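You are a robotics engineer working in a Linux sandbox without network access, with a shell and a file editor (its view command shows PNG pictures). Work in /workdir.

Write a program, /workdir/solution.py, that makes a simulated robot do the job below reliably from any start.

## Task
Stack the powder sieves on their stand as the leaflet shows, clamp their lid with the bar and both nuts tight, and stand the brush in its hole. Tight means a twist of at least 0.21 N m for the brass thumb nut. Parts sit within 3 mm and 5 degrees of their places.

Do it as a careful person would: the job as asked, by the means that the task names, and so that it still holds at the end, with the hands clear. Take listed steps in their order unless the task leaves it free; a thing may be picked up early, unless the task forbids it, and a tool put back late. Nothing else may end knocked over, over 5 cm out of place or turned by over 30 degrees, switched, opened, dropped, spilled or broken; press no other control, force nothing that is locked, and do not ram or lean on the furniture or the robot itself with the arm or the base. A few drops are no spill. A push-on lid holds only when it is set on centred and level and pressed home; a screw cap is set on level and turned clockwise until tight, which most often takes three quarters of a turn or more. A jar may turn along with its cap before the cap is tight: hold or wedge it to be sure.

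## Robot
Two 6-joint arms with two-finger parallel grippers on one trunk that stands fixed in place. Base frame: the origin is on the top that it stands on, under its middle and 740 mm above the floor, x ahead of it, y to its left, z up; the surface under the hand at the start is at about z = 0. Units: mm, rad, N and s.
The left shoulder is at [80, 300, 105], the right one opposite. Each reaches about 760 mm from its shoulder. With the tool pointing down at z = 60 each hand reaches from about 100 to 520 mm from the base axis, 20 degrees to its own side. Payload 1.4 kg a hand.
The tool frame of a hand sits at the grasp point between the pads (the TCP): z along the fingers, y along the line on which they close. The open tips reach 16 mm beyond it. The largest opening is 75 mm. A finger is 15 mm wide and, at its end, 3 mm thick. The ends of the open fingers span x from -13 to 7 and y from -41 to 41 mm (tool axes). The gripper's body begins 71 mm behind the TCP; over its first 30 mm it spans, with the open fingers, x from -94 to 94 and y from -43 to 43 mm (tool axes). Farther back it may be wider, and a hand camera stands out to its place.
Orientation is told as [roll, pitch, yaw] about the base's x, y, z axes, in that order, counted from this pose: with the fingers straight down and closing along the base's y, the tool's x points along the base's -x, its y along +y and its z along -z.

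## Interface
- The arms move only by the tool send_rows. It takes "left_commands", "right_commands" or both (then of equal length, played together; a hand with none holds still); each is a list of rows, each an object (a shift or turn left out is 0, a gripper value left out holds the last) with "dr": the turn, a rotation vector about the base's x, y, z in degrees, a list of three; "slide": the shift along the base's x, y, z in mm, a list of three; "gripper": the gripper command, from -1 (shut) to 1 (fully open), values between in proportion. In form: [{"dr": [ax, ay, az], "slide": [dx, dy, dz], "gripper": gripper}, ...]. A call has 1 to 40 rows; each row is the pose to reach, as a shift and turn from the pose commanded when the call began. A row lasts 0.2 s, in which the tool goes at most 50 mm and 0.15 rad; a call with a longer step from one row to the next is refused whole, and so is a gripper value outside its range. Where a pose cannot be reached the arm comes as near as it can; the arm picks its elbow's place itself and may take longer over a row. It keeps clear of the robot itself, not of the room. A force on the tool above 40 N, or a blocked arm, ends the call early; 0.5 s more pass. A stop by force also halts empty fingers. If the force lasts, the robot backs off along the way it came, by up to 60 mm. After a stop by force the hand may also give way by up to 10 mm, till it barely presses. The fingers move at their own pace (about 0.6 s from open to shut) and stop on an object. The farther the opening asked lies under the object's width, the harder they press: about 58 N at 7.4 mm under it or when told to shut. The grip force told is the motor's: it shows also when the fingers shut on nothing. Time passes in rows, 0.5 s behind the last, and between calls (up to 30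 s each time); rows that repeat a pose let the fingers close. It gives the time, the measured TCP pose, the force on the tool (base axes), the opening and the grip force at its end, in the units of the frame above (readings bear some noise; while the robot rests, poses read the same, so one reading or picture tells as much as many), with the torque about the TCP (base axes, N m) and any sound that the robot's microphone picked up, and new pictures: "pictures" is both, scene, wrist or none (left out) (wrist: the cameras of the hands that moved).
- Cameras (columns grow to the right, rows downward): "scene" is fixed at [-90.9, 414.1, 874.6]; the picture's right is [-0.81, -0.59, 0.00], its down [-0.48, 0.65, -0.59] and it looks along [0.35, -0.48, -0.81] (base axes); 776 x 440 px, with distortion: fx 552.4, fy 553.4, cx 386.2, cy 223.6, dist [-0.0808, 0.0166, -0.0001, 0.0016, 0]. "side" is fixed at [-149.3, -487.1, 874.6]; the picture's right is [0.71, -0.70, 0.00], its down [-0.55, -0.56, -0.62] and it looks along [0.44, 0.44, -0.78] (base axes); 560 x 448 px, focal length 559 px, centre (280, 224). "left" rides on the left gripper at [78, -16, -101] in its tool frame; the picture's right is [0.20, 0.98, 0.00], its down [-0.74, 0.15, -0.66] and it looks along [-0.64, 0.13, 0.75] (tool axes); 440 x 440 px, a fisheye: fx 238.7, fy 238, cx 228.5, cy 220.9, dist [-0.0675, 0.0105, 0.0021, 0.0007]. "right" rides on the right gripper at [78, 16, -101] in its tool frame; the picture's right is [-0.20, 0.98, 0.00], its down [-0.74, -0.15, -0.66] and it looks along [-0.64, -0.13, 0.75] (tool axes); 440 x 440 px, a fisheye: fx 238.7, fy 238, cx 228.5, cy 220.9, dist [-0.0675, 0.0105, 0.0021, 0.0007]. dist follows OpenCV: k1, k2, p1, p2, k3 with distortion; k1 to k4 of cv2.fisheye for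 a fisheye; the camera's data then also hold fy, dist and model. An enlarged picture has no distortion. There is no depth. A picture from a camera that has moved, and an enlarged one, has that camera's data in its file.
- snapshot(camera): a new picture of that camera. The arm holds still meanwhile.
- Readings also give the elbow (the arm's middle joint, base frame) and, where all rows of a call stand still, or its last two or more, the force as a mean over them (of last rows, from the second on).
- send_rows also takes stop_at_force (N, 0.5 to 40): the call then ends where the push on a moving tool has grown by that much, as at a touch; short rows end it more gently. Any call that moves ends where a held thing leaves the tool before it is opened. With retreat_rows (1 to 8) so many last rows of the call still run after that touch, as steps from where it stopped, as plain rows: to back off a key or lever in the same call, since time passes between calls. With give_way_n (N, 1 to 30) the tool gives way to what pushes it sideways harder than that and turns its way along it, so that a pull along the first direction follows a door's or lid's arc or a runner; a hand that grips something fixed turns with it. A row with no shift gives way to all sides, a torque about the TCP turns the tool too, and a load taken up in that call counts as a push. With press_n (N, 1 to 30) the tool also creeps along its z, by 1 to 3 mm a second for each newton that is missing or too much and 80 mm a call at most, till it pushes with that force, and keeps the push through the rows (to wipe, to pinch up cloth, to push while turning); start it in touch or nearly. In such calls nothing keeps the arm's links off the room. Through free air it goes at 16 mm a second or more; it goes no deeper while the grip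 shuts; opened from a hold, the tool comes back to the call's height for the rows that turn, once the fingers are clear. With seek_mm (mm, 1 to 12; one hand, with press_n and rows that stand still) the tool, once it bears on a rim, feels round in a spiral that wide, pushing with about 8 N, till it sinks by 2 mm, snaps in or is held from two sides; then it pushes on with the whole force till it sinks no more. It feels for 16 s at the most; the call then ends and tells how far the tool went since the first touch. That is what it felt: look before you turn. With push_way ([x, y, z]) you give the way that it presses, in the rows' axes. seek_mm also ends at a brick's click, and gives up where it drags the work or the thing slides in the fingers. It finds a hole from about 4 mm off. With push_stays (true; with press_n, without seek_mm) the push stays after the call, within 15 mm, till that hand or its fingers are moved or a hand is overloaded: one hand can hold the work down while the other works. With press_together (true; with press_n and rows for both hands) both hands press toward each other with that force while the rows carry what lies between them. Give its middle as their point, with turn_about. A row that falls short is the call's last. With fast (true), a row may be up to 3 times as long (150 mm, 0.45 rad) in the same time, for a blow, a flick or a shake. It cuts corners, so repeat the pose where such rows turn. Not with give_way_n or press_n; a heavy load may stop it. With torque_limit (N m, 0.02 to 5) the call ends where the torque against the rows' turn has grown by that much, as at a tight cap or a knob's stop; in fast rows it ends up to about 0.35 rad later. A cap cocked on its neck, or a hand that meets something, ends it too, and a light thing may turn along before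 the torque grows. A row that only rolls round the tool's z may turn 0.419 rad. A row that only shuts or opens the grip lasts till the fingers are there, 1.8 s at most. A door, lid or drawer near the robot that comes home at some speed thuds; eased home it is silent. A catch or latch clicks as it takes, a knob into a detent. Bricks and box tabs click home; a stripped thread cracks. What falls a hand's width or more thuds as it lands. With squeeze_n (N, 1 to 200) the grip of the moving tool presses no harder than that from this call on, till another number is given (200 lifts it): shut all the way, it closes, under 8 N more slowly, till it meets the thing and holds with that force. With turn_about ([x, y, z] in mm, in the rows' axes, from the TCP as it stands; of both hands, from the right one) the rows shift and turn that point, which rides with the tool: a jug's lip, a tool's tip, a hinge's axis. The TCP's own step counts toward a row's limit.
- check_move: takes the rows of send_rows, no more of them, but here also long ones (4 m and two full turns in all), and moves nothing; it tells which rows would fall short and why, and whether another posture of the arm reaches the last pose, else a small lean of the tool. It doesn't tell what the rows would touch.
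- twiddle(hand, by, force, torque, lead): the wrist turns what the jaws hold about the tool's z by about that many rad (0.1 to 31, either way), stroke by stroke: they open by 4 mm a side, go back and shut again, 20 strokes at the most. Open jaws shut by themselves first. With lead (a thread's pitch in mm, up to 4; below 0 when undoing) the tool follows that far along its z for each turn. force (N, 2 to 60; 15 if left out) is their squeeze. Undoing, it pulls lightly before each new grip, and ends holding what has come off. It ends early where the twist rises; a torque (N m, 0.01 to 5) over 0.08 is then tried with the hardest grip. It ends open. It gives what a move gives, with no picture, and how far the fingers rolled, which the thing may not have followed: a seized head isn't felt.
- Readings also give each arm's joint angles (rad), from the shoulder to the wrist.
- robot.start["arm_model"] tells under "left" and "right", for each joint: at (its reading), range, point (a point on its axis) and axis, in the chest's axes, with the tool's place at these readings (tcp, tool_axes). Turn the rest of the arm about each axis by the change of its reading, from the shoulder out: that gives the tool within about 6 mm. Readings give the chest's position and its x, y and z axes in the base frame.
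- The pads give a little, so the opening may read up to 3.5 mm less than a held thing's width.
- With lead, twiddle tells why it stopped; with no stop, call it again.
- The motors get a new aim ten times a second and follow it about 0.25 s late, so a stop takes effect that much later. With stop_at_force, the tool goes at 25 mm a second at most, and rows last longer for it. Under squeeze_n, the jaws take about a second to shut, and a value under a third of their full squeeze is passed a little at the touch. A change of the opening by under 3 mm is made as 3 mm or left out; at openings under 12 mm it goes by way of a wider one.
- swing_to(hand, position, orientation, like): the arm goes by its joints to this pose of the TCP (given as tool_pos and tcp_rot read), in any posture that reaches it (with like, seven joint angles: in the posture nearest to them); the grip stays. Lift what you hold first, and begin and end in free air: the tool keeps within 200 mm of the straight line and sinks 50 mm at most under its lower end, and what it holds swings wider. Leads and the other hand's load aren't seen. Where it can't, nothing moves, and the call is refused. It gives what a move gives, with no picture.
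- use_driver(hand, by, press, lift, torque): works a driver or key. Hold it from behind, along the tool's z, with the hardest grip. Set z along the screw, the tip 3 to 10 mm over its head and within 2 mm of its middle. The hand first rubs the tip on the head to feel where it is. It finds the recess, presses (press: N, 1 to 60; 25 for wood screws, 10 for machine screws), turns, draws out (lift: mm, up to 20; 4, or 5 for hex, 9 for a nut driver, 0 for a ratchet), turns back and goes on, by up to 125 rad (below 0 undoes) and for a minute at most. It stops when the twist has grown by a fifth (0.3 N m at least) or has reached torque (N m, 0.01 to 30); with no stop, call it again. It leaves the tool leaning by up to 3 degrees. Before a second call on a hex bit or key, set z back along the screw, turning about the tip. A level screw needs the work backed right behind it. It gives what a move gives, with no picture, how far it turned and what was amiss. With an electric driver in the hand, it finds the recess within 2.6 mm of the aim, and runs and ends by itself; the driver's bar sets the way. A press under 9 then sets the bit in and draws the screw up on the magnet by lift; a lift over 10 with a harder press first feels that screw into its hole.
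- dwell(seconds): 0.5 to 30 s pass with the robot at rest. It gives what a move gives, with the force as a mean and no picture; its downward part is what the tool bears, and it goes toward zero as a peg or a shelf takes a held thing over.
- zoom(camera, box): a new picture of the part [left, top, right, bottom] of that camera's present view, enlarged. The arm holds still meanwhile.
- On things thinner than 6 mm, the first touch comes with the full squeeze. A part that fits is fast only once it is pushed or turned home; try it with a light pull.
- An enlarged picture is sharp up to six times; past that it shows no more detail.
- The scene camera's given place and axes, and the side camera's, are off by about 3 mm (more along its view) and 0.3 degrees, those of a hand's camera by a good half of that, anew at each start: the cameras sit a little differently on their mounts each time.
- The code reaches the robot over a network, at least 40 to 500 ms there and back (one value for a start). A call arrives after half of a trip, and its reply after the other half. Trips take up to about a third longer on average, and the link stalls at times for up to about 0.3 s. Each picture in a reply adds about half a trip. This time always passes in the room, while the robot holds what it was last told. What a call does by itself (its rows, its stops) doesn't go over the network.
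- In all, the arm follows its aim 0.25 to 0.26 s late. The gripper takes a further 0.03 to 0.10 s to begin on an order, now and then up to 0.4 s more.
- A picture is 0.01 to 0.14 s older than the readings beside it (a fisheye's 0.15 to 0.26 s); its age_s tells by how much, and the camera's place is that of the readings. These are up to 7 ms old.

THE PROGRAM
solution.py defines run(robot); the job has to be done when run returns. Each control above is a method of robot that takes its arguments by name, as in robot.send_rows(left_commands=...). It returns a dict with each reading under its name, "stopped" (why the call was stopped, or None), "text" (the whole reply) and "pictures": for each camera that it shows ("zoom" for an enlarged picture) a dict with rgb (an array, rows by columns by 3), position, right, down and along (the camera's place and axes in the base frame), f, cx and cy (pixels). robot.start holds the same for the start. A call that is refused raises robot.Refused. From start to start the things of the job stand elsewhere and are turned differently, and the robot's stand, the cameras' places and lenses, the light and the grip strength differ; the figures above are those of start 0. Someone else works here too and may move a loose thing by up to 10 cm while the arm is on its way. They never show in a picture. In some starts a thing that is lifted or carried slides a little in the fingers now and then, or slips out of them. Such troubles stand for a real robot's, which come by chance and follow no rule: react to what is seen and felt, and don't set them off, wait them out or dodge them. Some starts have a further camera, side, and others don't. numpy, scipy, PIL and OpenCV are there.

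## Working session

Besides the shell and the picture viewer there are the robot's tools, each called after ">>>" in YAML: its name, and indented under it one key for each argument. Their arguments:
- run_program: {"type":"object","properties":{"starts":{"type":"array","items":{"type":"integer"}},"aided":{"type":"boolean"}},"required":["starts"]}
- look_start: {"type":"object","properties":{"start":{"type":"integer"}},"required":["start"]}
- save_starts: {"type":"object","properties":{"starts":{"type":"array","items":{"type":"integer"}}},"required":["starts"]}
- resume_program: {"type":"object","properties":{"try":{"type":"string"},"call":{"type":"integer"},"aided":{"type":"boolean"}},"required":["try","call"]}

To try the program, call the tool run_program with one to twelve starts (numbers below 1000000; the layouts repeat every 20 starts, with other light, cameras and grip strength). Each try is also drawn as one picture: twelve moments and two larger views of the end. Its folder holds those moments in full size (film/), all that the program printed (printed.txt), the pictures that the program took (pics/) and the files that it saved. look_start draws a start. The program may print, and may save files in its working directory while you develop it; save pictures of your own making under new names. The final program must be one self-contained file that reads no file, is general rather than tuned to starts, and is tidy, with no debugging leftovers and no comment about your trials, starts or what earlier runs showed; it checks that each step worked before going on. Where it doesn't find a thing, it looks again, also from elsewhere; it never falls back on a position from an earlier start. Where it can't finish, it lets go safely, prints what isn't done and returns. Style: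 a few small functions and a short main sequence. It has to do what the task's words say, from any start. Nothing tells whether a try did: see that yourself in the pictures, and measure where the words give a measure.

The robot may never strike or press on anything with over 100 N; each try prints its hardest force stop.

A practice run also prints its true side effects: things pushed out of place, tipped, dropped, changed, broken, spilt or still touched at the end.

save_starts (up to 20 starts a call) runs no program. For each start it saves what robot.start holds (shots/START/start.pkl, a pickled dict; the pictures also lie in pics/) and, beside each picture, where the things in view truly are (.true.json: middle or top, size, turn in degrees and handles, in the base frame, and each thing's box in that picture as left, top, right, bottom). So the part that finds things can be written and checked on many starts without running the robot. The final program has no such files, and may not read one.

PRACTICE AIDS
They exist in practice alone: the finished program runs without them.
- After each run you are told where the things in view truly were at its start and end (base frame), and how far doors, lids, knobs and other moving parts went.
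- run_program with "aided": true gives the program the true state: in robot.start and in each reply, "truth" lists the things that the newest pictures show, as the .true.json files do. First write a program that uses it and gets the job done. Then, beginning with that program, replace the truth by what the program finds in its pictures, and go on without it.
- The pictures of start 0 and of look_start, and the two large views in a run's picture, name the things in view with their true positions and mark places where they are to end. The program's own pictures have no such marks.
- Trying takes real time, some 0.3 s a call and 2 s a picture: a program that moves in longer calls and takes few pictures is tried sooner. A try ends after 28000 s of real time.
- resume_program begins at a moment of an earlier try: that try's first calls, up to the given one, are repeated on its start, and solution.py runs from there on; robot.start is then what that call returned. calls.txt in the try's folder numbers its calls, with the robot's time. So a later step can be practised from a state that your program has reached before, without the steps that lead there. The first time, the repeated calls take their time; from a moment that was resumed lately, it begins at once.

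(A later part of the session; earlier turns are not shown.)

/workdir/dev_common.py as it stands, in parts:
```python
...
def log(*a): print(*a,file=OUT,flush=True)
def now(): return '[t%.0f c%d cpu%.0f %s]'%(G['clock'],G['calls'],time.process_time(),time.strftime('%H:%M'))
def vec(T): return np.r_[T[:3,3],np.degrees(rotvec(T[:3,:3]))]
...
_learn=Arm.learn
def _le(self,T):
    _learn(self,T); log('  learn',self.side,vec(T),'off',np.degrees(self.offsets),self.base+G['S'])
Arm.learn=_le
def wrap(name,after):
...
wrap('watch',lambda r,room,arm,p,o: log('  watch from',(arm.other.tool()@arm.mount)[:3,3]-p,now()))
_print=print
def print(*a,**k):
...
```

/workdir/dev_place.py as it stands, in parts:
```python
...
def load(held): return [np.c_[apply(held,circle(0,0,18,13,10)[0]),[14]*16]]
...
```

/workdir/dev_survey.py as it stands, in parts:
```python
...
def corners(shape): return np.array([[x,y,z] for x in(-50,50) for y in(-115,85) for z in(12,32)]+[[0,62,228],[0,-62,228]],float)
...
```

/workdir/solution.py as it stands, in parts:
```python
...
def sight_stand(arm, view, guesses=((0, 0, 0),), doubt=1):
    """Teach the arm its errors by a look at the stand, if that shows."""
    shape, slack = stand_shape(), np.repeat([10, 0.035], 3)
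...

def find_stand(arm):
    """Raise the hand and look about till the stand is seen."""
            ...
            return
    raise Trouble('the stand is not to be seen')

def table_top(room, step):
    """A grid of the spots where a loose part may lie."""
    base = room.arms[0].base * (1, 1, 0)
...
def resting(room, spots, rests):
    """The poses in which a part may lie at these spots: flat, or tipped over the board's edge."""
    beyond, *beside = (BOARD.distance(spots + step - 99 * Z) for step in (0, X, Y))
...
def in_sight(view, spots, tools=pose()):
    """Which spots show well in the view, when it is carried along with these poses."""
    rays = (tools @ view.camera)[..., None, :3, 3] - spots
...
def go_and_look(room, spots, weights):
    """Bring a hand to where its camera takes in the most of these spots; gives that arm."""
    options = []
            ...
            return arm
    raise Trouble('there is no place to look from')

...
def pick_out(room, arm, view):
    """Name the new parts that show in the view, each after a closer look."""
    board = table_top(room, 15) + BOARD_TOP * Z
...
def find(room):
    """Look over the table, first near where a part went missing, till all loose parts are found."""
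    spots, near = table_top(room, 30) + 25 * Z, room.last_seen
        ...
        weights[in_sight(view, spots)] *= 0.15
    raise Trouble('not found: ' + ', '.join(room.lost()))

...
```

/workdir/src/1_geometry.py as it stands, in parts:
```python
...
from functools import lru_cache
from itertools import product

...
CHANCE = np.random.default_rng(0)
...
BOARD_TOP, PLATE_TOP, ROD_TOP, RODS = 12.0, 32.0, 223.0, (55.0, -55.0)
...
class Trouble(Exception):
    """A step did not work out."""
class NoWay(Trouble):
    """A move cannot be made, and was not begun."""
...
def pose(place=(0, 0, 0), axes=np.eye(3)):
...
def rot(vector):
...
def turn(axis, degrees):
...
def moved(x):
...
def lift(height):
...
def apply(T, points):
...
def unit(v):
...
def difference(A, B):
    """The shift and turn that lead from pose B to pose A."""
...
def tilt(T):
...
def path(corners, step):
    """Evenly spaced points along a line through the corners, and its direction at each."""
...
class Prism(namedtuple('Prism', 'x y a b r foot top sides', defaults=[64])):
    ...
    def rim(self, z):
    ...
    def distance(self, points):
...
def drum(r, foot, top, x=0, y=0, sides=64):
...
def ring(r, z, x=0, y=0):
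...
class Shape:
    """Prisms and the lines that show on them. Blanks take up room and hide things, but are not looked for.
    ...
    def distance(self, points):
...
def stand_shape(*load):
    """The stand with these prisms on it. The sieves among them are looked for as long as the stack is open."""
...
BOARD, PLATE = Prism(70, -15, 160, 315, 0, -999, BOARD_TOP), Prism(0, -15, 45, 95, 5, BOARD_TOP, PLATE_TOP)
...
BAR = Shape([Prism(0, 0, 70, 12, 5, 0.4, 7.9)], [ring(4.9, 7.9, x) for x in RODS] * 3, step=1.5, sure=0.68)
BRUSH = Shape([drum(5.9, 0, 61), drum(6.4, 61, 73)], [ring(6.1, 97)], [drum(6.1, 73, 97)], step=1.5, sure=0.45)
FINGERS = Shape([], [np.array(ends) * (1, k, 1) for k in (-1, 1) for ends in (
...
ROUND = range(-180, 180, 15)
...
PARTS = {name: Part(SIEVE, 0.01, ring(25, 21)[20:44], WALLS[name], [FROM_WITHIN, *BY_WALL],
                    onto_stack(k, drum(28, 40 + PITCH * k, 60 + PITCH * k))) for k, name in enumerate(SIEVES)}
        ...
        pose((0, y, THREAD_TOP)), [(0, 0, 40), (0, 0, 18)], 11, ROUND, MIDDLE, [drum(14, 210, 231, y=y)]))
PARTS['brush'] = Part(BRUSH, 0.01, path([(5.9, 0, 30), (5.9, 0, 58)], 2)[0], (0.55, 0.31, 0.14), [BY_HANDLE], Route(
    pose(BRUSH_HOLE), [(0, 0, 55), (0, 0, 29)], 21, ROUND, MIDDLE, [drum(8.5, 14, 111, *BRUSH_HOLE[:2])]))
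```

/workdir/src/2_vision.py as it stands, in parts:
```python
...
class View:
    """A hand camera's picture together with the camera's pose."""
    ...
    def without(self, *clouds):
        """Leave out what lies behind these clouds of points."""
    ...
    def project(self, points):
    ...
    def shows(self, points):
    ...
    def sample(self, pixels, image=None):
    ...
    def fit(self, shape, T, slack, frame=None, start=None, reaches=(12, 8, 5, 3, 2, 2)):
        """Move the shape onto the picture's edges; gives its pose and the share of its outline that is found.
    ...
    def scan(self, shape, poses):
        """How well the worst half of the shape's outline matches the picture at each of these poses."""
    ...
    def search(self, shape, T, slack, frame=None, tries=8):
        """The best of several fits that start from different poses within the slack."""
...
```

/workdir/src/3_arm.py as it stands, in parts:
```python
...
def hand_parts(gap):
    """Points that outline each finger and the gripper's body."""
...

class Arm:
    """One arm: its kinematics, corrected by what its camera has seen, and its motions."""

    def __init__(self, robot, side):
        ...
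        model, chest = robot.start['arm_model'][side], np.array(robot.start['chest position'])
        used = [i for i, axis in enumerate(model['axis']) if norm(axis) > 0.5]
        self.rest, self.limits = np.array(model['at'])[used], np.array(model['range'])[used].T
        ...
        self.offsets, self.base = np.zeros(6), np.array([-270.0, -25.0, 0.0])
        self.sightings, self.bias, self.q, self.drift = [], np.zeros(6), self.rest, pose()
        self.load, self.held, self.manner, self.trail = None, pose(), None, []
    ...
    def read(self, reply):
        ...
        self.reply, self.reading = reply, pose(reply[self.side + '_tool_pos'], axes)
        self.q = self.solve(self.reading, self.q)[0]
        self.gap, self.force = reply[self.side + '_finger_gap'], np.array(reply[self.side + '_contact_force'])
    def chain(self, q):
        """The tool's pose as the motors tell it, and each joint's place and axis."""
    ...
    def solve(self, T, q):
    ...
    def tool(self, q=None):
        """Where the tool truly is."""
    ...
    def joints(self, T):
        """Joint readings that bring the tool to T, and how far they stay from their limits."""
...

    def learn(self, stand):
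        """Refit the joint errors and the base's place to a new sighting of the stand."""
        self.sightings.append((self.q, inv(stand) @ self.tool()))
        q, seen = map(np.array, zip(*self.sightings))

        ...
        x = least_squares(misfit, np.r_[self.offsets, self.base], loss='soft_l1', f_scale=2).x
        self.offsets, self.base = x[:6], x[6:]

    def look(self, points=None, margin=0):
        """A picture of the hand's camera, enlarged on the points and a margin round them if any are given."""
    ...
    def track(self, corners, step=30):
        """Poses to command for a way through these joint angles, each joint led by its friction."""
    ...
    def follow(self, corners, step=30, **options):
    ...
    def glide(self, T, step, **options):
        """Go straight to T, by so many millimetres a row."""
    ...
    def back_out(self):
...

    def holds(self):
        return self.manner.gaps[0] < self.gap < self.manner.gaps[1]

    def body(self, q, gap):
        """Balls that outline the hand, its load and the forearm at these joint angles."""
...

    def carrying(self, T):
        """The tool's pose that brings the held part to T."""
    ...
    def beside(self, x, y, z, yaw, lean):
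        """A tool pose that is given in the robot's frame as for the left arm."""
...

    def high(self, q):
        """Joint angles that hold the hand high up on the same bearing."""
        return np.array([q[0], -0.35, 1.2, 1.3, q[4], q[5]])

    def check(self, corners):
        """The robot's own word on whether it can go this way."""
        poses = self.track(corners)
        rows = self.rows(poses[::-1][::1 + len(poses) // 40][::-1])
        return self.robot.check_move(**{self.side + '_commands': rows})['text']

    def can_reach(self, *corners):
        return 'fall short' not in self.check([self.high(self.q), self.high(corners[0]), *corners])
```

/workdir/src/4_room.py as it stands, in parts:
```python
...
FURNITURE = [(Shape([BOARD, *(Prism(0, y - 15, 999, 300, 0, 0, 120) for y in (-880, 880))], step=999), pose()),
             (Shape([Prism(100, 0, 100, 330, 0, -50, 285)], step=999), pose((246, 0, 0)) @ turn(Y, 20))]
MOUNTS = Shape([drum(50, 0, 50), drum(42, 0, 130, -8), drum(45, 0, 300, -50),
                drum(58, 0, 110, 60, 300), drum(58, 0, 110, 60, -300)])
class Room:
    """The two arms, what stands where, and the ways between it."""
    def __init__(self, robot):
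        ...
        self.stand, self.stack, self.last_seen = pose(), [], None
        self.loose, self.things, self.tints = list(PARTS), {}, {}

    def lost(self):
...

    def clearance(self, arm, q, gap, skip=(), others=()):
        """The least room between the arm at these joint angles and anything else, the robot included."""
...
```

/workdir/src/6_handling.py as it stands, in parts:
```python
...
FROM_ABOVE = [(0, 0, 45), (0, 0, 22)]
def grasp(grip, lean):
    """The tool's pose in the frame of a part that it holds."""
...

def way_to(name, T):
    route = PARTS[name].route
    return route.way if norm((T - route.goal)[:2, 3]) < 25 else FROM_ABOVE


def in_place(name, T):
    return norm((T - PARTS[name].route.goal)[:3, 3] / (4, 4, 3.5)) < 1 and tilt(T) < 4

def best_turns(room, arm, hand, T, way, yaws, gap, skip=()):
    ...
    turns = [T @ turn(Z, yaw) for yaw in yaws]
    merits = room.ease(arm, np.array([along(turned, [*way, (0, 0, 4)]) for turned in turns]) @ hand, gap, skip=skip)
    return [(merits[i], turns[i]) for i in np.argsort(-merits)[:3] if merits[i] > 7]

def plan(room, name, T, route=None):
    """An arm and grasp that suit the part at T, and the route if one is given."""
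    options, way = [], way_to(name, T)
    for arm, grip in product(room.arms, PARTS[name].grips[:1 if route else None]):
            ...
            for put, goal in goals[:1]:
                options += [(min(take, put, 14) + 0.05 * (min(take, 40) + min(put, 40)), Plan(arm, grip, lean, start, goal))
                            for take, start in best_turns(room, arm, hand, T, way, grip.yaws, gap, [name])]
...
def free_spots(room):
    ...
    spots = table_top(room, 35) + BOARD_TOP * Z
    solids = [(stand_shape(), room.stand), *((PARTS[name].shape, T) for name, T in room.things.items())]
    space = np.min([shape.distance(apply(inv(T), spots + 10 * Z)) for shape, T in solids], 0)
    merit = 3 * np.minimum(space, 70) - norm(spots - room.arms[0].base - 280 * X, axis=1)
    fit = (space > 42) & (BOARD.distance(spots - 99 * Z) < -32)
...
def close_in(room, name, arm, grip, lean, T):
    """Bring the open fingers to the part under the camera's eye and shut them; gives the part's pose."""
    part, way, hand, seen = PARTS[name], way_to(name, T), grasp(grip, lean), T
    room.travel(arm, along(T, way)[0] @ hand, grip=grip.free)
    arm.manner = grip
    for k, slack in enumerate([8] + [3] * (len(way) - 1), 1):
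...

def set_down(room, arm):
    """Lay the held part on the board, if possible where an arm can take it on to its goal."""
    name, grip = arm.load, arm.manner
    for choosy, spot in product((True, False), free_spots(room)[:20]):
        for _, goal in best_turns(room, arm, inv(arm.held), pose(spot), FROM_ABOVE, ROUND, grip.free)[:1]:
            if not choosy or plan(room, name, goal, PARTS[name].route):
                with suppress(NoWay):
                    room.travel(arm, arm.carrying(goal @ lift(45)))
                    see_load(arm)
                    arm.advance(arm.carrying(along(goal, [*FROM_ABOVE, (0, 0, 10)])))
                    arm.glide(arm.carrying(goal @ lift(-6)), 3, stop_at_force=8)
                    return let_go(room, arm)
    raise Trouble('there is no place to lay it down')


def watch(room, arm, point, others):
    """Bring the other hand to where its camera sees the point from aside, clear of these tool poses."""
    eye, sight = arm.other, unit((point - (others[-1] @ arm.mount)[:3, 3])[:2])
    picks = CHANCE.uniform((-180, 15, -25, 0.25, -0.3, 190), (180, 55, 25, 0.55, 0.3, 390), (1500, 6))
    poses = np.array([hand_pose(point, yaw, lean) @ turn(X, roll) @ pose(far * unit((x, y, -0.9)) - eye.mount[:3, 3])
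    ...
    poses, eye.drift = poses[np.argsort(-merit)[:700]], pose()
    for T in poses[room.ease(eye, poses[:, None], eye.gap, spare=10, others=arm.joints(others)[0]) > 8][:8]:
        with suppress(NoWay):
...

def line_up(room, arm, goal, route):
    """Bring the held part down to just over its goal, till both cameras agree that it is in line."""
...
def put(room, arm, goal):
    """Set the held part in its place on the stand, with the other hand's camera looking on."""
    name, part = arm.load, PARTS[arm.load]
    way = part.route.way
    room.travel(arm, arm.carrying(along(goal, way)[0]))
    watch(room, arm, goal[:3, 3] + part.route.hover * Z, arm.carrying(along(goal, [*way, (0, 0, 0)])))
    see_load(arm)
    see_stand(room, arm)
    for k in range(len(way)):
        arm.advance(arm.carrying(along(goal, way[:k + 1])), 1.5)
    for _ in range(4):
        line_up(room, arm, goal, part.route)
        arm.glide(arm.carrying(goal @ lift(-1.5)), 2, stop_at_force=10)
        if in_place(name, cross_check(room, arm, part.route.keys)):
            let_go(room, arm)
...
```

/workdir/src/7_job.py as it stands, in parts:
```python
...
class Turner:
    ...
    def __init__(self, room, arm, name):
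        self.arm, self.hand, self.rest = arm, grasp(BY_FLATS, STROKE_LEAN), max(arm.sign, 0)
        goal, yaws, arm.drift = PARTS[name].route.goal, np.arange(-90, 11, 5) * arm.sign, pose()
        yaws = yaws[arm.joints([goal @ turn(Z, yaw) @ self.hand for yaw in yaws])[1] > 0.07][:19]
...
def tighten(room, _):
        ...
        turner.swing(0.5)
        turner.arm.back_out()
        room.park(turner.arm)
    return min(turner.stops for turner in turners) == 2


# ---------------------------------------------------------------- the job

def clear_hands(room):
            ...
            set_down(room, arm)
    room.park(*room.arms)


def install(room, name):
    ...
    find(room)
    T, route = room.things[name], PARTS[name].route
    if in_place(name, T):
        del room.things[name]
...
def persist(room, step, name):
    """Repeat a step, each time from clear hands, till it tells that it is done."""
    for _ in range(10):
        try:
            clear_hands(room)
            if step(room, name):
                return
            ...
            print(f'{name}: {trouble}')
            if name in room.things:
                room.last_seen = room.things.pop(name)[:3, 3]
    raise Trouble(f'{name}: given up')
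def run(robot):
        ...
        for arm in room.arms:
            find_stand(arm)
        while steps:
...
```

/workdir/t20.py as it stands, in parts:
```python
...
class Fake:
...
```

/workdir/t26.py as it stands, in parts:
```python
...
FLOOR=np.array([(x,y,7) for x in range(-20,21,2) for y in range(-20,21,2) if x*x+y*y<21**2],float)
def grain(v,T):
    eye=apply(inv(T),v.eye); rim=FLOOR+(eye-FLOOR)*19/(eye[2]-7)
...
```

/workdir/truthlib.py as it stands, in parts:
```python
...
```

View /workdir/v/m.jpg

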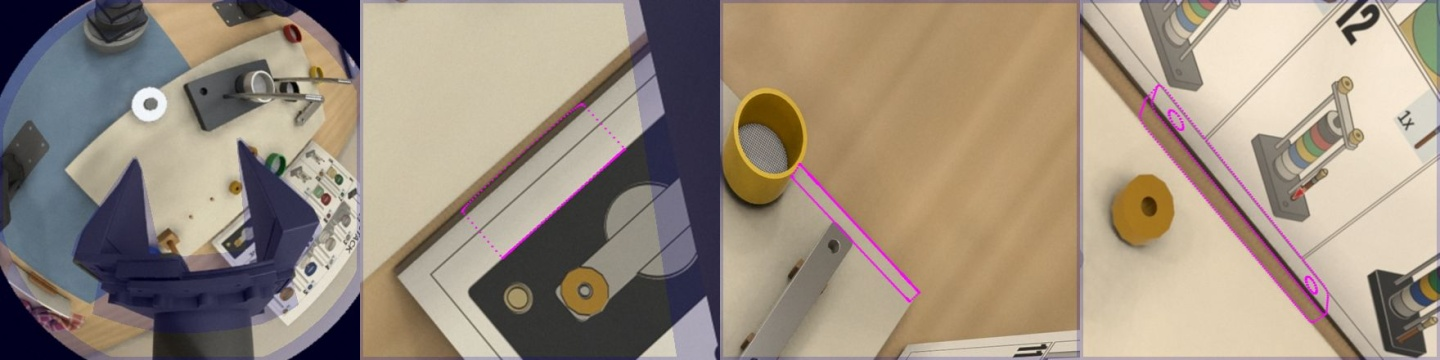

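```bash
cd /workdir && mkdir -p bak && cp -r src bak/src_028 && python3 - <<'E'
import re
def sub(f,a,b,n=1):
    s=open(f).read(); assert s.count(a)>=1,(f,a); open(f,'w').write(s.replace(a,b) if n==0 else s.replace(a,b,n))
g='src/1_geometry.py'
sub(g,"from itertools import product","from itertools import islice, product")
sub(g,"BRUSH = Shape([drum(5.9, 0, 61), drum(6.4, 61, 73)], [ring(6.1, 97)], [drum(6.1, 73, 97)], step=1.5, sure=0.45)",
"""BRUSH = Shape([drum(5.9, 24, 61), drum(6.4, 61, 73)], [ring(5.9, 0), ring(6.1, 97)],
              [drum(5.9, 0, 24), drum(6.1, 73, 97), drum(7.6, 83, 93)], step=1.5, sure=0.47)""")
sub(g,"(0.55, 0.31, 0.14)","(0.5, 0.33, 0.19)")
v='src/2_vision.py'
open(v,'a').write('''
    def mesh(self, T):
        """How patterned the floor of a sieve at T is: above 0 for a mesh, below 0 for sheet metal."""
        eye, floor = apply(inv(T), self.eye), np.vstack([ring(r, 7) for r in (5, 12, 19)])
        floor = apply(T, floor[norm((floor + (eye - floor) * 19 / (eye[2] - 7))[:, :2], axis=1) < 22])
        if len(floor) < 20 or self.shows(floor).mean() < 0.7:
            return 0
        grey, scale = np.float32(self.lens['rgb'].mean(2)), self.lens['f'] / norm(eye)
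        fine, coarse = (cv2.GaussianBlur(grey, (0, 0), size * scale) for size in (0.1, 0.7))
        grain = cv2.GaussianBlur(abs(fine - coarse) / (coarse + 10), (0, 0), scale)
        return np.log(np.median(self.sample(self.project(floor)[None], grain)) / 0.022 + 0.01)
''')
a='src/3_arm.py'
sub(a,"        used = [i for i","        self.used = used = [i for i")
sub(a,"self.q = self.solve(self.reading, self.q)[0]","self.q = self.solve(self.reading, np.array(reply[self.side + '_joint angles'])[self.used])[0]")
sub(a,"self.sightings, self.bias, self.q, self.drift = [], np.zeros(6), self.rest, pose()","self.sightings, self.bias, self.drift = [], np.zeros(6), pose()")
sub(a,'''    def learn(self, stand):
        """Refit the joint errors and the base's place to a new sighting of the stand."""
        self.sightings.append((self.q, inv(stand) @ self.tool()))
''','''    def learn(self):
        """Refit the joint errors and the base's place, now that the camera has told where the tool is."""
        self.sightings.append((self.q, self.tool()))
''')
sub(a,"        self.offsets, self.base = x[:6], x[6:]\n","        self.offsets, self.base = x[:6], x[6:]\n        self.drift = seen[-1] @ inv(self.tool()) @ self.drift\n")
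s=open(a).read()
i=s.index("    def body(self, q, gap):"); j=s.index("    def carrying(")
s=s[:i]+'''    def body(self, q, gap, skip=()):
        """Balls that outline the hand, its load and the forearm at these joint angles."""
        T, pivots, _ = self.chain(q)
        camera, points = np.array([84, -17 * self.sign, -108]), hand_parts(gap)
        if self.load and self.load not in skip:
            points.append(apply(self.held, PARTS[self.load].shape.points[::5]))
        balls = np.vstack([np.pad(np.vstack(points), ((0, 0), (0, 1))), [(*camera, 21)],
                           [(-44, 0, z, 33) for z in range(-100, -200, -20)],
                           [(*p, 7) for p in path([(-15, 0, -125), camera], 12)[0]]])
        hand = np.einsum('...ij,mj->...mi', T[..., :3, :3], balls[:, :3]) + T[..., None, :3, 3]
        links = np.moveaxis(np.vstack([np.linspace(pivots[..., i, :], pivots[..., i + 1, :], n)
                                       for i, n in ((2, 9), (3, 3))]), 0, -2)
        return np.concatenate([hand, links], -2), np.r_[balls[:, 3], [42] * 12], pivots

    def placed(self, q, gap, skip=()):
        """The same balls where they truly are."""
        points, radii, _ = self.body(q + self.offsets, gap, skip)
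        return apply(self.drift, points + self.base), radii

'''+s[j:]
s=s.replace('''    def high(self, q):
        """Joint angles that hold the hand high up on the same bearing."""
        return np.array([q[0], -0.35, 1.2, 1.3, q[4], q[5]])

    def check(self, corners):
        """The robot's own word on whether it can go this way."""
        poses = self.track(corners)
        rows = self.rows(poses[::-1][::1 + len(poses) // 40][::-1])
        return self.robot.check_move(**{self.side + '_commands': rows})['text']

    def can_reach(self, *corners):
        return 'fall short' not in self.check([self.high(self.q), self.high(corners[0]), *corners])
''','''    def home(self):
        return self.beside(300, 380, 280, 10, 35)

    def can_follow(self, corners):
        """The robot's own word on whether it can go this way."""
        poses = self.track(corners)
        rows = self.rows(poses[::-1][::1 + len(poses) // 40][::-1])
        return 'fall short' not in self.robot.check_move(**{self.side + '_commands': rows})['text']

    def can_reach(self, *corners):
        return self.can_follow([raised(self.q), raised(corners[0]), *corners])
''')
s=s.replace('''class Arm:
''','''def raised(q):
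    """Joint angles that hold the hand high up on the same bearing."""
    return q * (1, 0, 0, 0, 1, 1) + (0, -0.35, 1.2, 1.3, 0, 0)


class Arm:
''')
open(a,'w').write(s)
r='src/4_room.py'
s=open(r).read()
i=s.index("    def clearance(")
s=s[:i]+'''    def route(self, name):
        """The part's route onto the stand as that stands now."""
        route = PARTS[name].route
        return route._replace(goal=self.stand @ route.goal, way=list(route.way @ self.stand[:3, :3].T))

    def solids(self, skip=()):
        things = [(PARTS[name].shape, T) for name, T in self.things.items() if name not in skip]
        return [(stand_shape(*self.stack), self.stand), *things]

    def clearances(self, arm, q, gap, skip=(), others=None):
        """The room between the arm at these joint angles and the table, each thing and the robot itself."""
        points, radii = arm.placed(q, gap, skip)
        gaps = [points[..., 2]] + [shape.distance(apply(inv(T), points)) for shape, T in FURNITURE + self.solids(skip)]
        balls, sizes = arm.other.placed(arm.other.q if others is None else others, arm.other.gap, skip)
        gaps.append(np.min([cKDTree(balls[..., sizes == size, :].reshape(-1, 3)).query(points, 1, 0.05, 2, 160)[0]
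                            - size - 25 for size in np.unique(sizes)], 0).clip(None, 999))
        mounts = MOUNTS.distance(points - arm.base)
        points, _, pivots = arm.body(q, gap, skip)
        hand, bone = points - pivots[..., 1:2, :], unit(pivots[..., 2:3, :] - pivots[..., 1:2, :])
        upper_arm = norm(hand - np.maximum((hand * bone).sum(-1, keepdims=True), 0) * bone, axis=-1) - 52
        upper_arm[..., -12:] = 999
        return (np.stack([*gaps, mounts, upper_arm], -2) - radii).min(-1) * ([1] * len(gaps) + [2, 3])

    def ease(self, arm, poses, gap, floor=0, **options):
        """How easily the hand takes each row of these poses: its least room and joint margin."""
        q, margin = arm.joints(poses)
        merit = margin.min(1) * 120
        good = merit > 0
        if good.any():
            room = self.clearances(arm, q[good], gap, **options).min(1)
            merit[good] = np.min([merit[good], room.min(1) + 5, room[:, 0] - floor + 5], 0)
        return merit

    def ways(self, arm, ends, wish):
        """Free ways between two sets of joint angles, the shortest first, with so much room to spare."""
        spare = self.clearances(arm, ends, arm.gap)
        wishes = wish + np.eye(spare.shape[1])[0] * (100 if self.lost() else 38)

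        def roomy(q):
            near_ends = (spare[:, None] + 20 * norm(q - ends[:, None], axis=2, keepdims=True)).min(0)
            return (self.clearances(arm, q, arm.gap) > np.minimum(wishes, near_ends) - 2).all(1)

        @lru_cache(None)
        def free(i, j):
            q = np.linspace(stops[i], stops[j], 4 + int(abs(stops[i] - stops[j]).max() / 0.04))
            return all(roomy(q[k::4]).all() for k in (2, 0, 1, 3))

        if free_way := True:
            pass
'''
s=s[:s.index("        @lru_cache(None)\n        def free(i, j)")]+'''        @lru_cache(None)
        def free(i, j):
            q = np.linspace(stops[i], stops[j], 4 + int(abs(stops[i] - stops[j]).max() / 0.04))
            return all(roomy(q[k::4]).all() for k in (2, 0, 1, 3))

        near = ends[0] + CHANCE.uniform(-1, 2, (90, 1)).clip(0, 1) * (ends[1] - ends[0])
        pull = CHANCE.uniform(0, 1, near.shape) * CHANCE.uniform(0, 1, (len(near), 1))
        stops = (near + pull * (raised(near) - near) + CHANCE.normal(0, 0.08, near.shape)).clip(*arm.limits + [[0.05], [-0.05]])
        stops = np.vstack([ends, stops[roomy(stops)]])
        lengths = norm(stops[:, None] - stops, axis=2)
        pairs = sorted(permutations(range(len(stops)), 2), key=lambda ij: lengths[(0, *ij), (*ij, 1)].sum())
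        for i, j in islice(((i, j) for i, j in pairs if free(0, i) and free(j, 1)), 200):
            if free(i, j):
                yield stops[[i, j, 1]]

    def travel(self, arm, T):
        """Bring the tool to T; the tighter the way, the slower."""
        arm.drift = pose()
        goal, margin = arm.joints(T)
        if min(self.clearances(arm, goal, arm.gap).min(), margin) < 0 or not arm.can_reach(goal):
            raise NoWay('there is no room for the hand')
        for wish in (25, 25, 15, 8):
            for way in islice(self.ways(arm, np.array([arm.q, goal]), wish), 8):
                if arm.can_follow(way):
                    return arm.follow(way, wish + 5)
        raise NoWay('there is no free way')

    def park(self, *arms):
        """Bring the hands out of the way; one that is hemmed in goes after the other."""
        for excused, arm in product((NoWay, ()), arms):
            arm.drift = pose()
            if norm((arm.tool() - arm.home())[:3, 3]) > 30:
                with suppress(excused):
                    self.travel(arm, arm.home())
'''
open(r,'w').write(s)
sub(g,"islice, product","islice, permutations, product")
E
cat > src/5_finding.py <<'E'


# ---------------------------------------------------------------- finding

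RESTS = {BAR: [turn(Z, yaw) @ lift(8) for yaw in range(0, 180, 10)],
         BRUSH: [pose(), *(turn(Z, yaw) @ turn(X, 5) for yaw in range(0, 360, 90))]}


def sight_stand(arm, view, shape, guesses, doubt=1):
    """The stand's pose, if it shows near one of the guesses."""
    slack = np.repeat([10, 0.035], 3)
    T, share = max((view.search(shape, T, doubt * slack, T @ lift(80), 2) for T in guesses), key=lambda found: found[1])
    if share > 0.35:
        T, share = arm.look(apply(T, shape.points), 10).search(shape, T, slack, T @ lift(80))
        if share > 0.5:
            return T


def get_bearings(room, arm, view):
    """Teach the arm its errors by a look at the stand, if that shows."""
    spots = [(0, 0, 0)] if arm.sightings else product((-30, 30), (-90, 0, 90), [0])
    T = sight_stand(arm, view, stand_shape(), map(pose, spots), 1 if len(arm.sightings) > 1 else 3)
    if T is not None:
        arm.drift = inv(T) @ arm.drift
        arm.learn()


def calibrate(room, arm):
    """Raise the hand and look at the stand from several sides."""
    arm.follow(arm.joints([arm.beside(395, 300, 165, 0, 8), arm.home()])[0])
    for place in ((240, 200, 295, -45, 36), (170, 170, 300, -25, 42), (250, 290, 280, -60, 33), (330, 300, 290, -80, 36)):
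        arm.drift = pose()
        arm.follow([arm.joints(arm.beside(*place))[0]])
        get_bearings(room, arm, arm.look())
    arm.follow([arm.joints(arm.home())[0]])
    if not arm.sightings:
        raise Trouble('the stand is not to be seen')


def table_top(room, step):
    """A grid of the spots where a loose part may lie."""
    base = room.arms[0].base * (1, 1, 0)
    spots = np.array(list(product(np.arange(50, 560, step), np.arange(-500, 500, step), [0]))) + base
    return spots[(MOUNTS.distance(spots - base + 20 * Z) > 15) & (spots[:, 0] < 235)
                 & (stand_shape().distance(apply(inv(room.stand), spots + 45 * Z)) > 10)]


def resting(room, spots, rests):
    """The poses in which a part may lie at these spots: flat, or tipped over the board's edge."""
    beyond, *beside = (BOARD.distance(spots + step - 99 * Z) for step in (0, X, Y))
    hinges = unit(np.c_[beyond - beside[1], beside[0] - beyond, 0 * beyond])
    edge = (abs(beyond - 12) < 30) & (hinges[:, 1] < 0.9)
    on_plate = PLATE.distance(apply(inv(room.stand), spots + 22 * Z)) < 0
    places = [spots + np.outer(np.where(on_plate, PLATE_TOP, BOARD_TOP * (beyond < 5)), Z), *[spots[edge] + 8 * Z] * 2]
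    poses = np.tile(pose(), (sum(map(len, places)), 1, 1))
    poses[:, :3, 3], poses[:, :3, :3] = np.vstack(places), rot(np.vstack([0 * hinges, 0.25 * hinges[edge], 0.47 * hinges[edge]]))
    return np.vstack([poses @ rest for rest in rests])


def in_sight(view, spots, tools=pose()):
    """Which spots show well in the view, when it is carried along with these poses."""
    rays = (tools @ view.camera)[..., None, :3, 3] - spots
    seen = view.shows((spots - tools[..., None, :3, 3]) @ tools[..., :3, :3])
    return seen & (norm(rays, axis=-1) < 460) & (unit(rays)[..., 2] > 0.6)


def go_and_look(room, spots, weights):
    """Bring a hand to where its camera takes in the most of these spots; gives that arm."""
    options = []
    for arm in room.arms:
        arm.drift = pose()
        tools = arm.tool(CHANCE.uniform((-1.4, -0.9, 0.5, 0.7, 0.9, -1.9), (1.4, 0.8, 2, 1.48, 2.24, 1.9), (5000, 6)))
        x, y, z = (tools[:, :3, 3] - arm.base).T
        tools = tools[(x > 90) & (abs(y * arm.sign - 220) < 220) & (abs(z - 240) < 100) & ((tools @ arm.mount)[:, 2, 2] < -0.5)]
        cover = in_sight(View(arm.lens, arm.mount).without(*hand_parts(75)), spots, tools) @ weights
        best = np.argsort(-cover)[:60]
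        options += [(cover[i], arm, tools[i]) for i in best[room.ease(arm, tools[best, None], 75, floor=100) > 25]]
    for _, arm, T in sorted(options, key=lambda option: -option[0])[:20]:
        with suppress(NoWay):
            arm.open(75)
            room.travel(arm, T)
            return arm
    raise Trouble('there is no place to look from')


def check_stand(room):
    """Look whether the stand has been moved, and if so, to where."""
    shape = stand_shape(*room.stack)
    for _ in range(4):
        arm = go_and_look(room, spots := apply(room.stand, PLATE.rim(PLATE_TOP) * (1.5, 1.5, 1)), np.ones(len(spots)))
        view = arm.look()
        T = sight_stand(arm, view, shape, [room.stand])
        if T is None:
            T = sight_stand(arm, view, shape, [room.stand @ pose((x, y, 0)) @ turn(Z, yaw) for x, y, yaw
                                               in product((-70, 0, 70), (-70, 0, 70), (-20, 0, 20))], 2)
        if T is not None:
            shift = difference(T, room.stand) * (1, 1, 0, 0, 0, 1)
            if norm(shift / (8, 8, 1, 1, 1, 0.05)) > 1:
                room.stand = pose(shift[:3]) @ room.stand @ moved(shift * (0, 0, 0, 0, 0, 1))
            return
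    raise Trouble('the stand is not to be seen')


def mismatch(name, shape, tint, mesh=0):
    """How ill a shape, colour and floor suit the part; under 1 it may be that part."""
    error = np.log((tint + 0.05) / np.add(PARTS[name].colour, 0.05))
    floor = np.clip({'pan': 1.5, 'white': -1.5}.get(name, 0) * mesh, -0.3, 1)
    return np.hypot(error.mean() / 0.7, norm(error - error.mean()) / 0.5) + floor + 9 * (shape is not PARTS[name].shape)


def candidates(room, arm, view, name):
    """Poses at which the picture seems to show a loose part of this one's shape."""
    part, spots = PARTS[name], table_top(room, 4)

    def likely(T):
        tint = view.tint(part, T, arm.white)
        return min(mismatch(other, part.shape, tint) for other in room.loose) < 1.3

    poses = resting(room, spots[in_sight(view, spots + 25 * Z)], RESTS.get(part.shape, [pose()]))
    poses = np.vstack([poses, [room.route(room.loose[0]).goal @ pose((x, y, z))
                               for x, y, z in product(range(-8, 9, 4), range(-8, 9, 4), (0, 5))]])
    poses = poses[(unit(view.eye - poses[:, :3, 3]) * poses[:, :3, 2]).sum(1) > 0.45]
    scores, fits = view.scan(part.shape, poses), 0
    for _ in range(60):
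        if fits == 10 or not scores.max(initial=0) > 0.15:
            return
        T = poses[scores.argmax()]
        scores[norm(poses[:, :3, 3] - T[:3, 3], axis=1) < 22] = 0
        if likely(T):
            fits += 1
            T, share = view.fit(part.shape, T, (5, 5, 5, 0.06, 0.06, 2 * part.spin), reaches=(4, 3, 2, 2))
            if share > 0.8 * part.shape.sure and likely(T):
                yield T


def pick_out(room, arm, view):
    """Name the new parts that show in the view, each after a closer look."""
    board = table_top(room, 15) + BOARD_TOP * Z
    board = board[(BOARD.distance(board - 99 * Z) < -15) & view.shows(board)]
    if len(board) > 40:
        arm.white = np.percentile(view.sample(view.project(board)[None])[0], 60, axis=0)
    found = [(T, room.looks[name]) for name, T in room.things.items()]

    def is_new(shape, T):
        solids = [(stand_shape(*room.stack), room.stand), *((look[0], other) for other, look in found)]
        return min(solid.distance(apply(inv(at) @ T, shape.points.mean(0))) for solid, at in solids) > 3

    for name in {PARTS[name].shape: name for name in room.lost()}.values():
        part = PARTS[name]
        for T in candidates(room, arm, view, name):
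            if is_new(part.shape, T):
                close = arm.look(apply(T, part.shape.points), 14)
                T, share = close.search(part.shape, T, (5, 5, 5, 0.06, 0.06, part.spin), tries=4)
                if share > part.shape.sure and is_new(part.shape, T):
                    found.append((T, (part.shape, close.tint(part, T, arm.white), close.mesh(T))))
    costs = np.reshape([[mismatch(name, *look) + 1e-5 * norm((T - PARTS[name].route.goal)[:2, 3]) for name in room.loose]
                        for T, look in found], (-1, len(room.loose)))
    pairs = [(room.loose[j], found[i]) for i, j in zip(*linear_sum_assignment(np.minimum(costs, 1))) if costs[i, j] < 1]
    room.things, room.looks = ({name: entry[k] for name, entry in pairs} for k in (0, 1))


def find(room):
    """Look over the table, first near where a part went missing, till all loose parts are found."""
    spots, near = table_top(room, 30) + 25 * Z, room.last_seen
    weights = np.ones(len(spots))
    if near is not None:
        spots = np.vstack([spots, *[room.route(room.loose[0]).goal[:3, 3] + 10 * Z] * 8])
        weights = 0.02 + np.exp(-(norm((spots - near)[:, :2], axis=1) / 130) ** 2)
    for _ in range(30):
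        if room.lost():
            arm = go_and_look(room, spots, weights)
            view = arm.look()
            if near is None and view.shows(stand_shape().points).mean() > 0.7:
                get_bearings(room, arm, view)
                view = arm.look()
            pick_out(room, arm, view)
            weights[in_sight(view, spots)] *= 0.15
    if room.lost():
        raise Trouble('not found: ' + ', '.join(room.lost()))
E
python3 - <<'E'
def sub(f,a,b,n=1):
    s=open(f).read(); assert s.count(a)>=1,(f,a); open(f,'w').write(s.replace(a,b) if n==0 else s.replace(a,b,n))
sub('/workdir/src/4_room.py',"self.tints","self.looks")
sub('/workdir/src/3_arm.py','''    def holds(self):''','''    def open(self, gap):
        if abs(self.gap - gap) > 4:
            self.grip(gap)

    def holds(self):''')
h='/workdir/src/6_handling.py'
sub(h,'''def way_to(name, T):
    route = PARTS[name].route
    return''','''def way_to(route, T):
    return''')
sub(h,'''def in_place(name, T):
    return norm((T - PARTS[name].route.goal)[:3, 3] / (4, 4, 3.5)) < 1 and tilt(T) < 4''','''def in_place(route, T):
    return norm((T - route.goal)[:3, 3] / (4, 4, 3.5)) < 1 and tilt(T) < 4''')
sub(h,'''    merits = room.ease(arm, np.array([along(turned, [*way, (0, 0, 4)]) for turned in turns]) @ hand, gap, skip=skip)
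''','''    poses = np.array([along(turned, [*way, (0, 0, 4)]) for turned in turns]) @ hand
    merits = room.ease(arm, poses, gap, skip=skip, others=arm.other.joints(arm.other.home())[0])
''')
sub(h,"options, way = [], way_to(name, T)","options, way = [], way_to(room.route(name), T)")
sub(h,"(min(take, put, 14) + 0.05","(min(take / 1.4, put, 14) + 0.05")
sub(h,'''    solids = [(stand_shape(), room.stand), *((PARTS[name].shape, T) for name, T in room.things.items())]
    space = np.min([shape.distance(apply(inv(T), spots + 10 * Z)) for shape, T in solids], 0)
''','''    space = np.min([shape.distance(apply(inv(T), spots + 10 * Z)) for shape, T in room.solids()], 0)
''')
sub(h,'''    part, way, hand, seen = PARTS[name], way_to(name, T), grasp(grip, lean), T
    room.travel(arm, along(T, way)[0] @ hand, grip=grip.free)
''','''    part, way, hand, seen = PARTS[name], way_to(room.route(name), T), grasp(grip, lean), T
    arm.open(grip.free)
    room.travel(arm, along(T, way)[0] @ hand)
''')
s=open(h).read()
i=s.index("def set_down("); j=s.index("def watch(")
s=s[:i]+'''def set_down(room, arm):
    """Lay the held part on the board, if possible where an arm can take it on to its goal."""
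    name, grip, taken = arm.load, arm.manner, []
    for choosy, spot in product((True, False), free_spots(room)[:20]):
        for _, goal in best_turns(room, arm, inv(arm.held), pose(spot), FROM_ABOVE, ROUND, grip.free)[:1]:
            if all(norm(spot - other) > 80 for other in taken) and (not choosy or plan(room, name, goal, room.route(name))):
                with suppress(NoWay):
                    room.travel(arm, arm.carrying(goal @ lift(45)))
                    see_load(arm)
                    arm.trail = list(arm.carrying(along(goal, FROM_ABOVE)))
                    arm.glide(arm.carrying(goal @ lift(-6)), 4, stop_at_force=8)
                    if (arm.tool() @ arm.held)[2, 3] < BOARD_TOP + 7:
                        return let_go(room, arm)
                    taken.append(spot)
                    arm.back_out()
    raise Trouble('there is no place to lay it down')


'''+s[j:]
open(h,'w').write(s)
sub(h,"room.ease(eye, poses[:, None], eye.gap, spare=10, others=arm.joints(others)[0]) > 8]","room.ease(eye, poses[:, None], eye.gap, floor=40, others=arm.joints(others)[0]) > 15]")
sub(h,'''    name, part = arm.load, PARTS[arm.load]
    way = part.route.way
    room.travel(arm, arm.carrying(along(goal, way)[0]))
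    watch(room, arm, goal[:3, 3] + part.route.hover * Z, arm.carrying(along(goal, [*way, (0, 0, 0)])))
    see_load(arm)
    see_stand(room, arm)
''','''    name, part, route = arm.load, PARTS[arm.load], room.route(arm.load)
    way = route.way
    room.travel(arm, arm.carrying(along(goal, way)[0]))
    watch(room, arm, goal[:3, 3] + route.hover * Z, arm.carrying(along(goal, [*way, (0, 0, 0)])))
    see_load(arm)
    for eye in room.arms:
        see_stand(room, eye)
        eye.learn()
''')
sub(h,"line_up(room, arm, goal, part.route)","line_up(room, arm, goal, route)")
sub(h,"if in_place(name, cross_check(room, arm, part.route.keys)):","if in_place(route, cross_check(room, arm, route.keys)):")
j='/workdir/src/7_job.py'
sub(j,"goal, yaws, arm.drift = PARTS[name].route.goal,","goal, yaws, arm.drift = room.route(name).goal,")
sub(j,'''        arm.back_out()
        if arm.load:
            set_down(room, arm)
    room.park(*room.arms)
''','''        arm.back_out()
    for arm in room.arms:
        if arm.load:
            room.park(arm.other)
            set_down(room, arm)
    room.park(*room.arms)
''')
sub(j,'''    T, route = room.things[name], PARTS[name].route
    if in_place(name, T):''','''    room.park(*room.arms)
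    T, route = room.things[name], room.route(name)
    if in_place(route, T):''')
sub(j,'''    for _ in range(10):
        try:
            clear_hands(room)
''','''    doubt = False
    for _ in range(12):
        try:
            clear_hands(room)
            if doubt:
                doubt = check_stand(room)
''')
sub(j,'''            if name in room.things:
''','''            doubt = not isinstance(trouble, NoWay)
            if doubt and name in room.things:
''')
sub(j,"find_stand(arm)","calibrate(room, arm)")
d='/workdir/dev_common.py'
sub(d,'''def _le(self,T):
    _learn(self,T); log('  learn',self.side,vec(T),'off',np.degrees(self.offsets),self.base+G['S'])''','''def _le(self):
    T=self.tool(); d=vec(T)-vec(inv(self.drift)@T); _learn(self); log('  learn',self.side,d[:3],'off',np.degrees(self.offsets),self.base+G['S'])''')
sub(d,"_print=print","wrap('check_stand',lambda r,room: log('  stand',vec(room.stand),now()))\n_ways=Room.ways\ndef _w(self,arm,ends,wish):\n    if wish<25: log('  tight way',arm.side,wish,self.clearances(arm,ends,arm.gap).astype(int).tolist(),now())\n    return _ways(self,arm,ends,wish)\nRoom.ways=_w\n_print=print")
E
sed -i 's/def grain(v,T):/def grain(v,T):\n    return 0,0,np.array([v.mesh(T)]),0/' t26.py && python3 t26.py runs/028_start* | awk '{print $3,$8}' | tr -d '[]' | sort -k1,1 -k2,2n | awk '{a[$1]=a[$1]" "$2} END{for(k in a) print k,a[k]}'; ./build.sh dev_common.py
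```

```text
pan  -1.57 -1.28 -1.27 -1.16 -1.12 -1.07 -0.97 -0.94 -0.94 -0.93 -0.93 -0.89 -0.84 -0.82 -0.8 -0.79 -0.69 -0.65 -0.57 -0.33 0 0 0 0 0 0 0 0 0 0 0 0 0 0 0 0 0 0 0 0 0 0 0 0 0 0 0 0 0 0 0 0 0 0 0 0 0 0 0 0 0
white  0 0 0 0 0 0 0 0 0 0 0 0 0 0 0 0 0 0 0.76 0.79 1.04 1.05 1.05 1.07 1.08 1.08 1.09 1.1 1.12 1.12 1.25 1.4 1.65 1.67 1.67 1.68 1.7 1.7 1.71 1.74 1.79 1.79 1.81 1.82 1.82 1.83 1.83 1.83 1.83 1.84 1.88 2. 2. 2. 2.01 2.01 2.01 2.02 2.07 2.08 2.08 2.1 2.12 2.12 2.13 2.13 2.19
1342 solution.py
```

```bash
cd /workdir && cat > t20.py <<'E'
from devlib import *
import time
from truthlib import truth
NAMES={'steel sieve pan':'pan','sieve lid':'lid','clamp bar':'bar','sieve brush':'brush','brass thumb nut':'nut','sieve stand':'stand'}
def short(t): return NAMES.get(t['name'],t['name'].split()[0] if 'powder' in t['name'] else None)
def true_things(tr,S):
    d={}
    for t in tr:
        n=short(t)
        if n in(None,'stand'): continue
        c=np.array(t['centre'])-S; h={'nut':16,'bar':8,'brush':97,'lid':25}.get(n,26); R=np.eye(3)
        if n=='bar': R=turn(Z,t['yaw']+90*(t['size'][1]>t['size'][0]))[:3,:3]
        if t['tilt']>6 and n!='brush':
            b,bx,by=(BOARD.distance(c+s-99*Z) for s in (0,X,Y)); R=rot(unit(np.array([b-by,bx-b,0]))*np.radians(t['tilt']))
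        if n=='nut': n='left nut' if 'left nut' not in d else 'right nut'
        d[n]=pose(c-R[:,2]*h/2,R)
    return d
class Fake:
    def __init__(s,i): s.start=pickle.load(open(f'shots/{i}/start.pkl','rb'))
    def check_move(s,**k): return {'text':''}
LOG=[]
def _f(self,corners,step=30,**k):
    self.q=np.array(corners[-1]); self.aim=self.chain(self.q)[0]
    if step<30: LOG.append('~%d'%(step-5))
Arm.follow=_f
def setup(i):
    tr=truth(i); S=np.array([t['centre'] for t in tr if t['name']=='sieve stand'][0])*[1,1,0]+[0,15,0]
    room=Room(Fake(i)); room.things=true_things(tr,S)
    if 'right nut' in room.things and room.things['left nut'][1,3]<room.things['right nut'][1,3]: room.things['left nut'],room.things['right nut']=room.things['right nut'],room.things['left nut']
    for a in room.arms: a.base=-S
    for a in room.arms: a.follow([a.joints(a.home())[0]])
    return room,S
def go(room,a,T,tag):
    try: room.travel(a,T)
    except NoWay as e: LOG.append('!%s:%s'%(tag,str(e)[9:])); a.follow([a.joints(T)[0]])
def fake_take(room,name,p):
    a=p.arm; a.gap=p.grip.free; go(room,a,along(p.start,FROM_ABOVE)[0]@grasp(p.grip,p.lean),'take')
    del room.things[name]; a.load=name; a.held=inv(grasp(p.grip,p.lean)); a.gap=np.mean(p.grip.gaps)
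if __name__=='__main__':
  for i in map(int,sys.argv[1:]):
    room,S=setup(i); t0=time.time(); LOG.clear()
    room.loose=list(room.things)
    for name,part in PARTS.items():
        if name in room.things:
            route=room.route(name); p=plan(room,name,room.things[name],route); LOG.append(' '+name[:5]+':')
            if not p:
                p0=plan(room,name,room.things[name])
                if p0: fake_take(room,name,p0); a=p0.arm
                for k,r in enumerate(free_spots(room)[:20] if p0 else []):
                    b=best_turns(room,a,inv(a.held),pose(r),FROM_ABOVE,ROUND,p0.grip.free)
                    p=b and plan(room,name,b[0][1],route)
                    if p:
                        LOG.append('RELAY%d(%s%d,%d)'%(k,p0.arm.side[0],p0.lean,p0.grip.spot[1])); go(room,a,a.carrying(b[0][1]@lift(45)),'down')
                        a.load=None; room.things[name]=b[0][1]; go(room,a,a.home(),'park0'); break
            LOG.append('%s%d'%(p.arm.side[0],p.lean) if p else 'NONE')
            if p:
                a=p.arm; fake_take(room,name,p); P=a.carrying(along(p.goal,[*route.way,(0,0,0)])); go(room,a,P[0],'put')
                try: watch(room,a,p.goal[:3,3]+route.hover*Z,P)
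                except Trouble: LOG.append('<NOWATCH>')
                a.load=None; a.gap=p.grip.free; room.things[name]=p.goal
                try: room.park(*room.arms)
                except NoWay:
                    LOG.append('!park')
                    for a in room.arms: a.follow([a.joints(a.home())[0]])
            room.things.pop(name,0); room.loose.remove(name)
        room.stack+=part.route.prisms
    print(i,S[:2],''.join(LOG),'%.0fs'%(time.time()-t0),flush=True)
E
export OMP_NUM_THREADS=1 OPENBLAS_NUM_THREADS=1; (timeout 550 python3 t20.py 0 4 5 8 12 > /tmp/a.txt 2>&1 &  timeout 550 python3 t20.py 6 19 7 11 2 > /tmp/b.txt 2>&1; wait); cat /tmp/a.txt /tmp/b.txt
```

```text
0 [230. -75.]  pan:l35 white:l5 blue:r5 yello:l20 green:r12~8 red:r20 black:r20 lid:r25 bar:l35<NOWATCH> left :l35 right:r35 brush:r55~15 141s
4 [280.  25.]  pan:l35~8 white:RELAY0(l-30,-26)r5 blue:r5 yello:l5 green:r20 red:l20~15 black:l20 lid:r25 bar:l40 left :l30 right:l35 brush:r55 124s
5 [280.  75.]  pan:r35 white:l5!put:no free way blue:r28 yello:l5 green:l20 red:RELAY0(l-30,-26)l20 black:l20 lid:l25 bar:l45 left :l35 right:r35 brush:r55~8 140s
8 [280.  75.]  pan:r35~15 white:l5~15 blue:r20 yello:l5 green:l12 red:RELAY0(l-30,-26)l12 black:l20 lid:l25 bar:l45 left :l35 right:l35 brush:r55~15 135s
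6 [230. 125.]  pan:r35 white:l5 blue:r35 yello:l5 green:l20 red:l20~15 black:l20 lid:l25 bar:l45 left :l40 right:l35 brush:r55 99s
19 [280.  25.]  pan:r35~15 white:l5 blue:r5 yello:l28 green:l12 red:RELAY0(l-30,-26)l20 black:l20 lid:r25 bar:l40 left :l35 right:r35 brush:r55 122s
7 [280. -75.]  pan:r35!put:no free way~15 white:r12 blue:r12 yello:l20 green:r12 red:r12 black:r20 lid:RELAY0(r-30,0)r25 bar:l40 left :l35 right:r35 brush:r55 138s
11 [280. -75.]  pan:l35~8 white:r5 blue:r20~15 yello:l20 green:r12 red:r20 black:r20 lid:l45 bar:l40 left :r35 right:r35 brush:r55 142s
```

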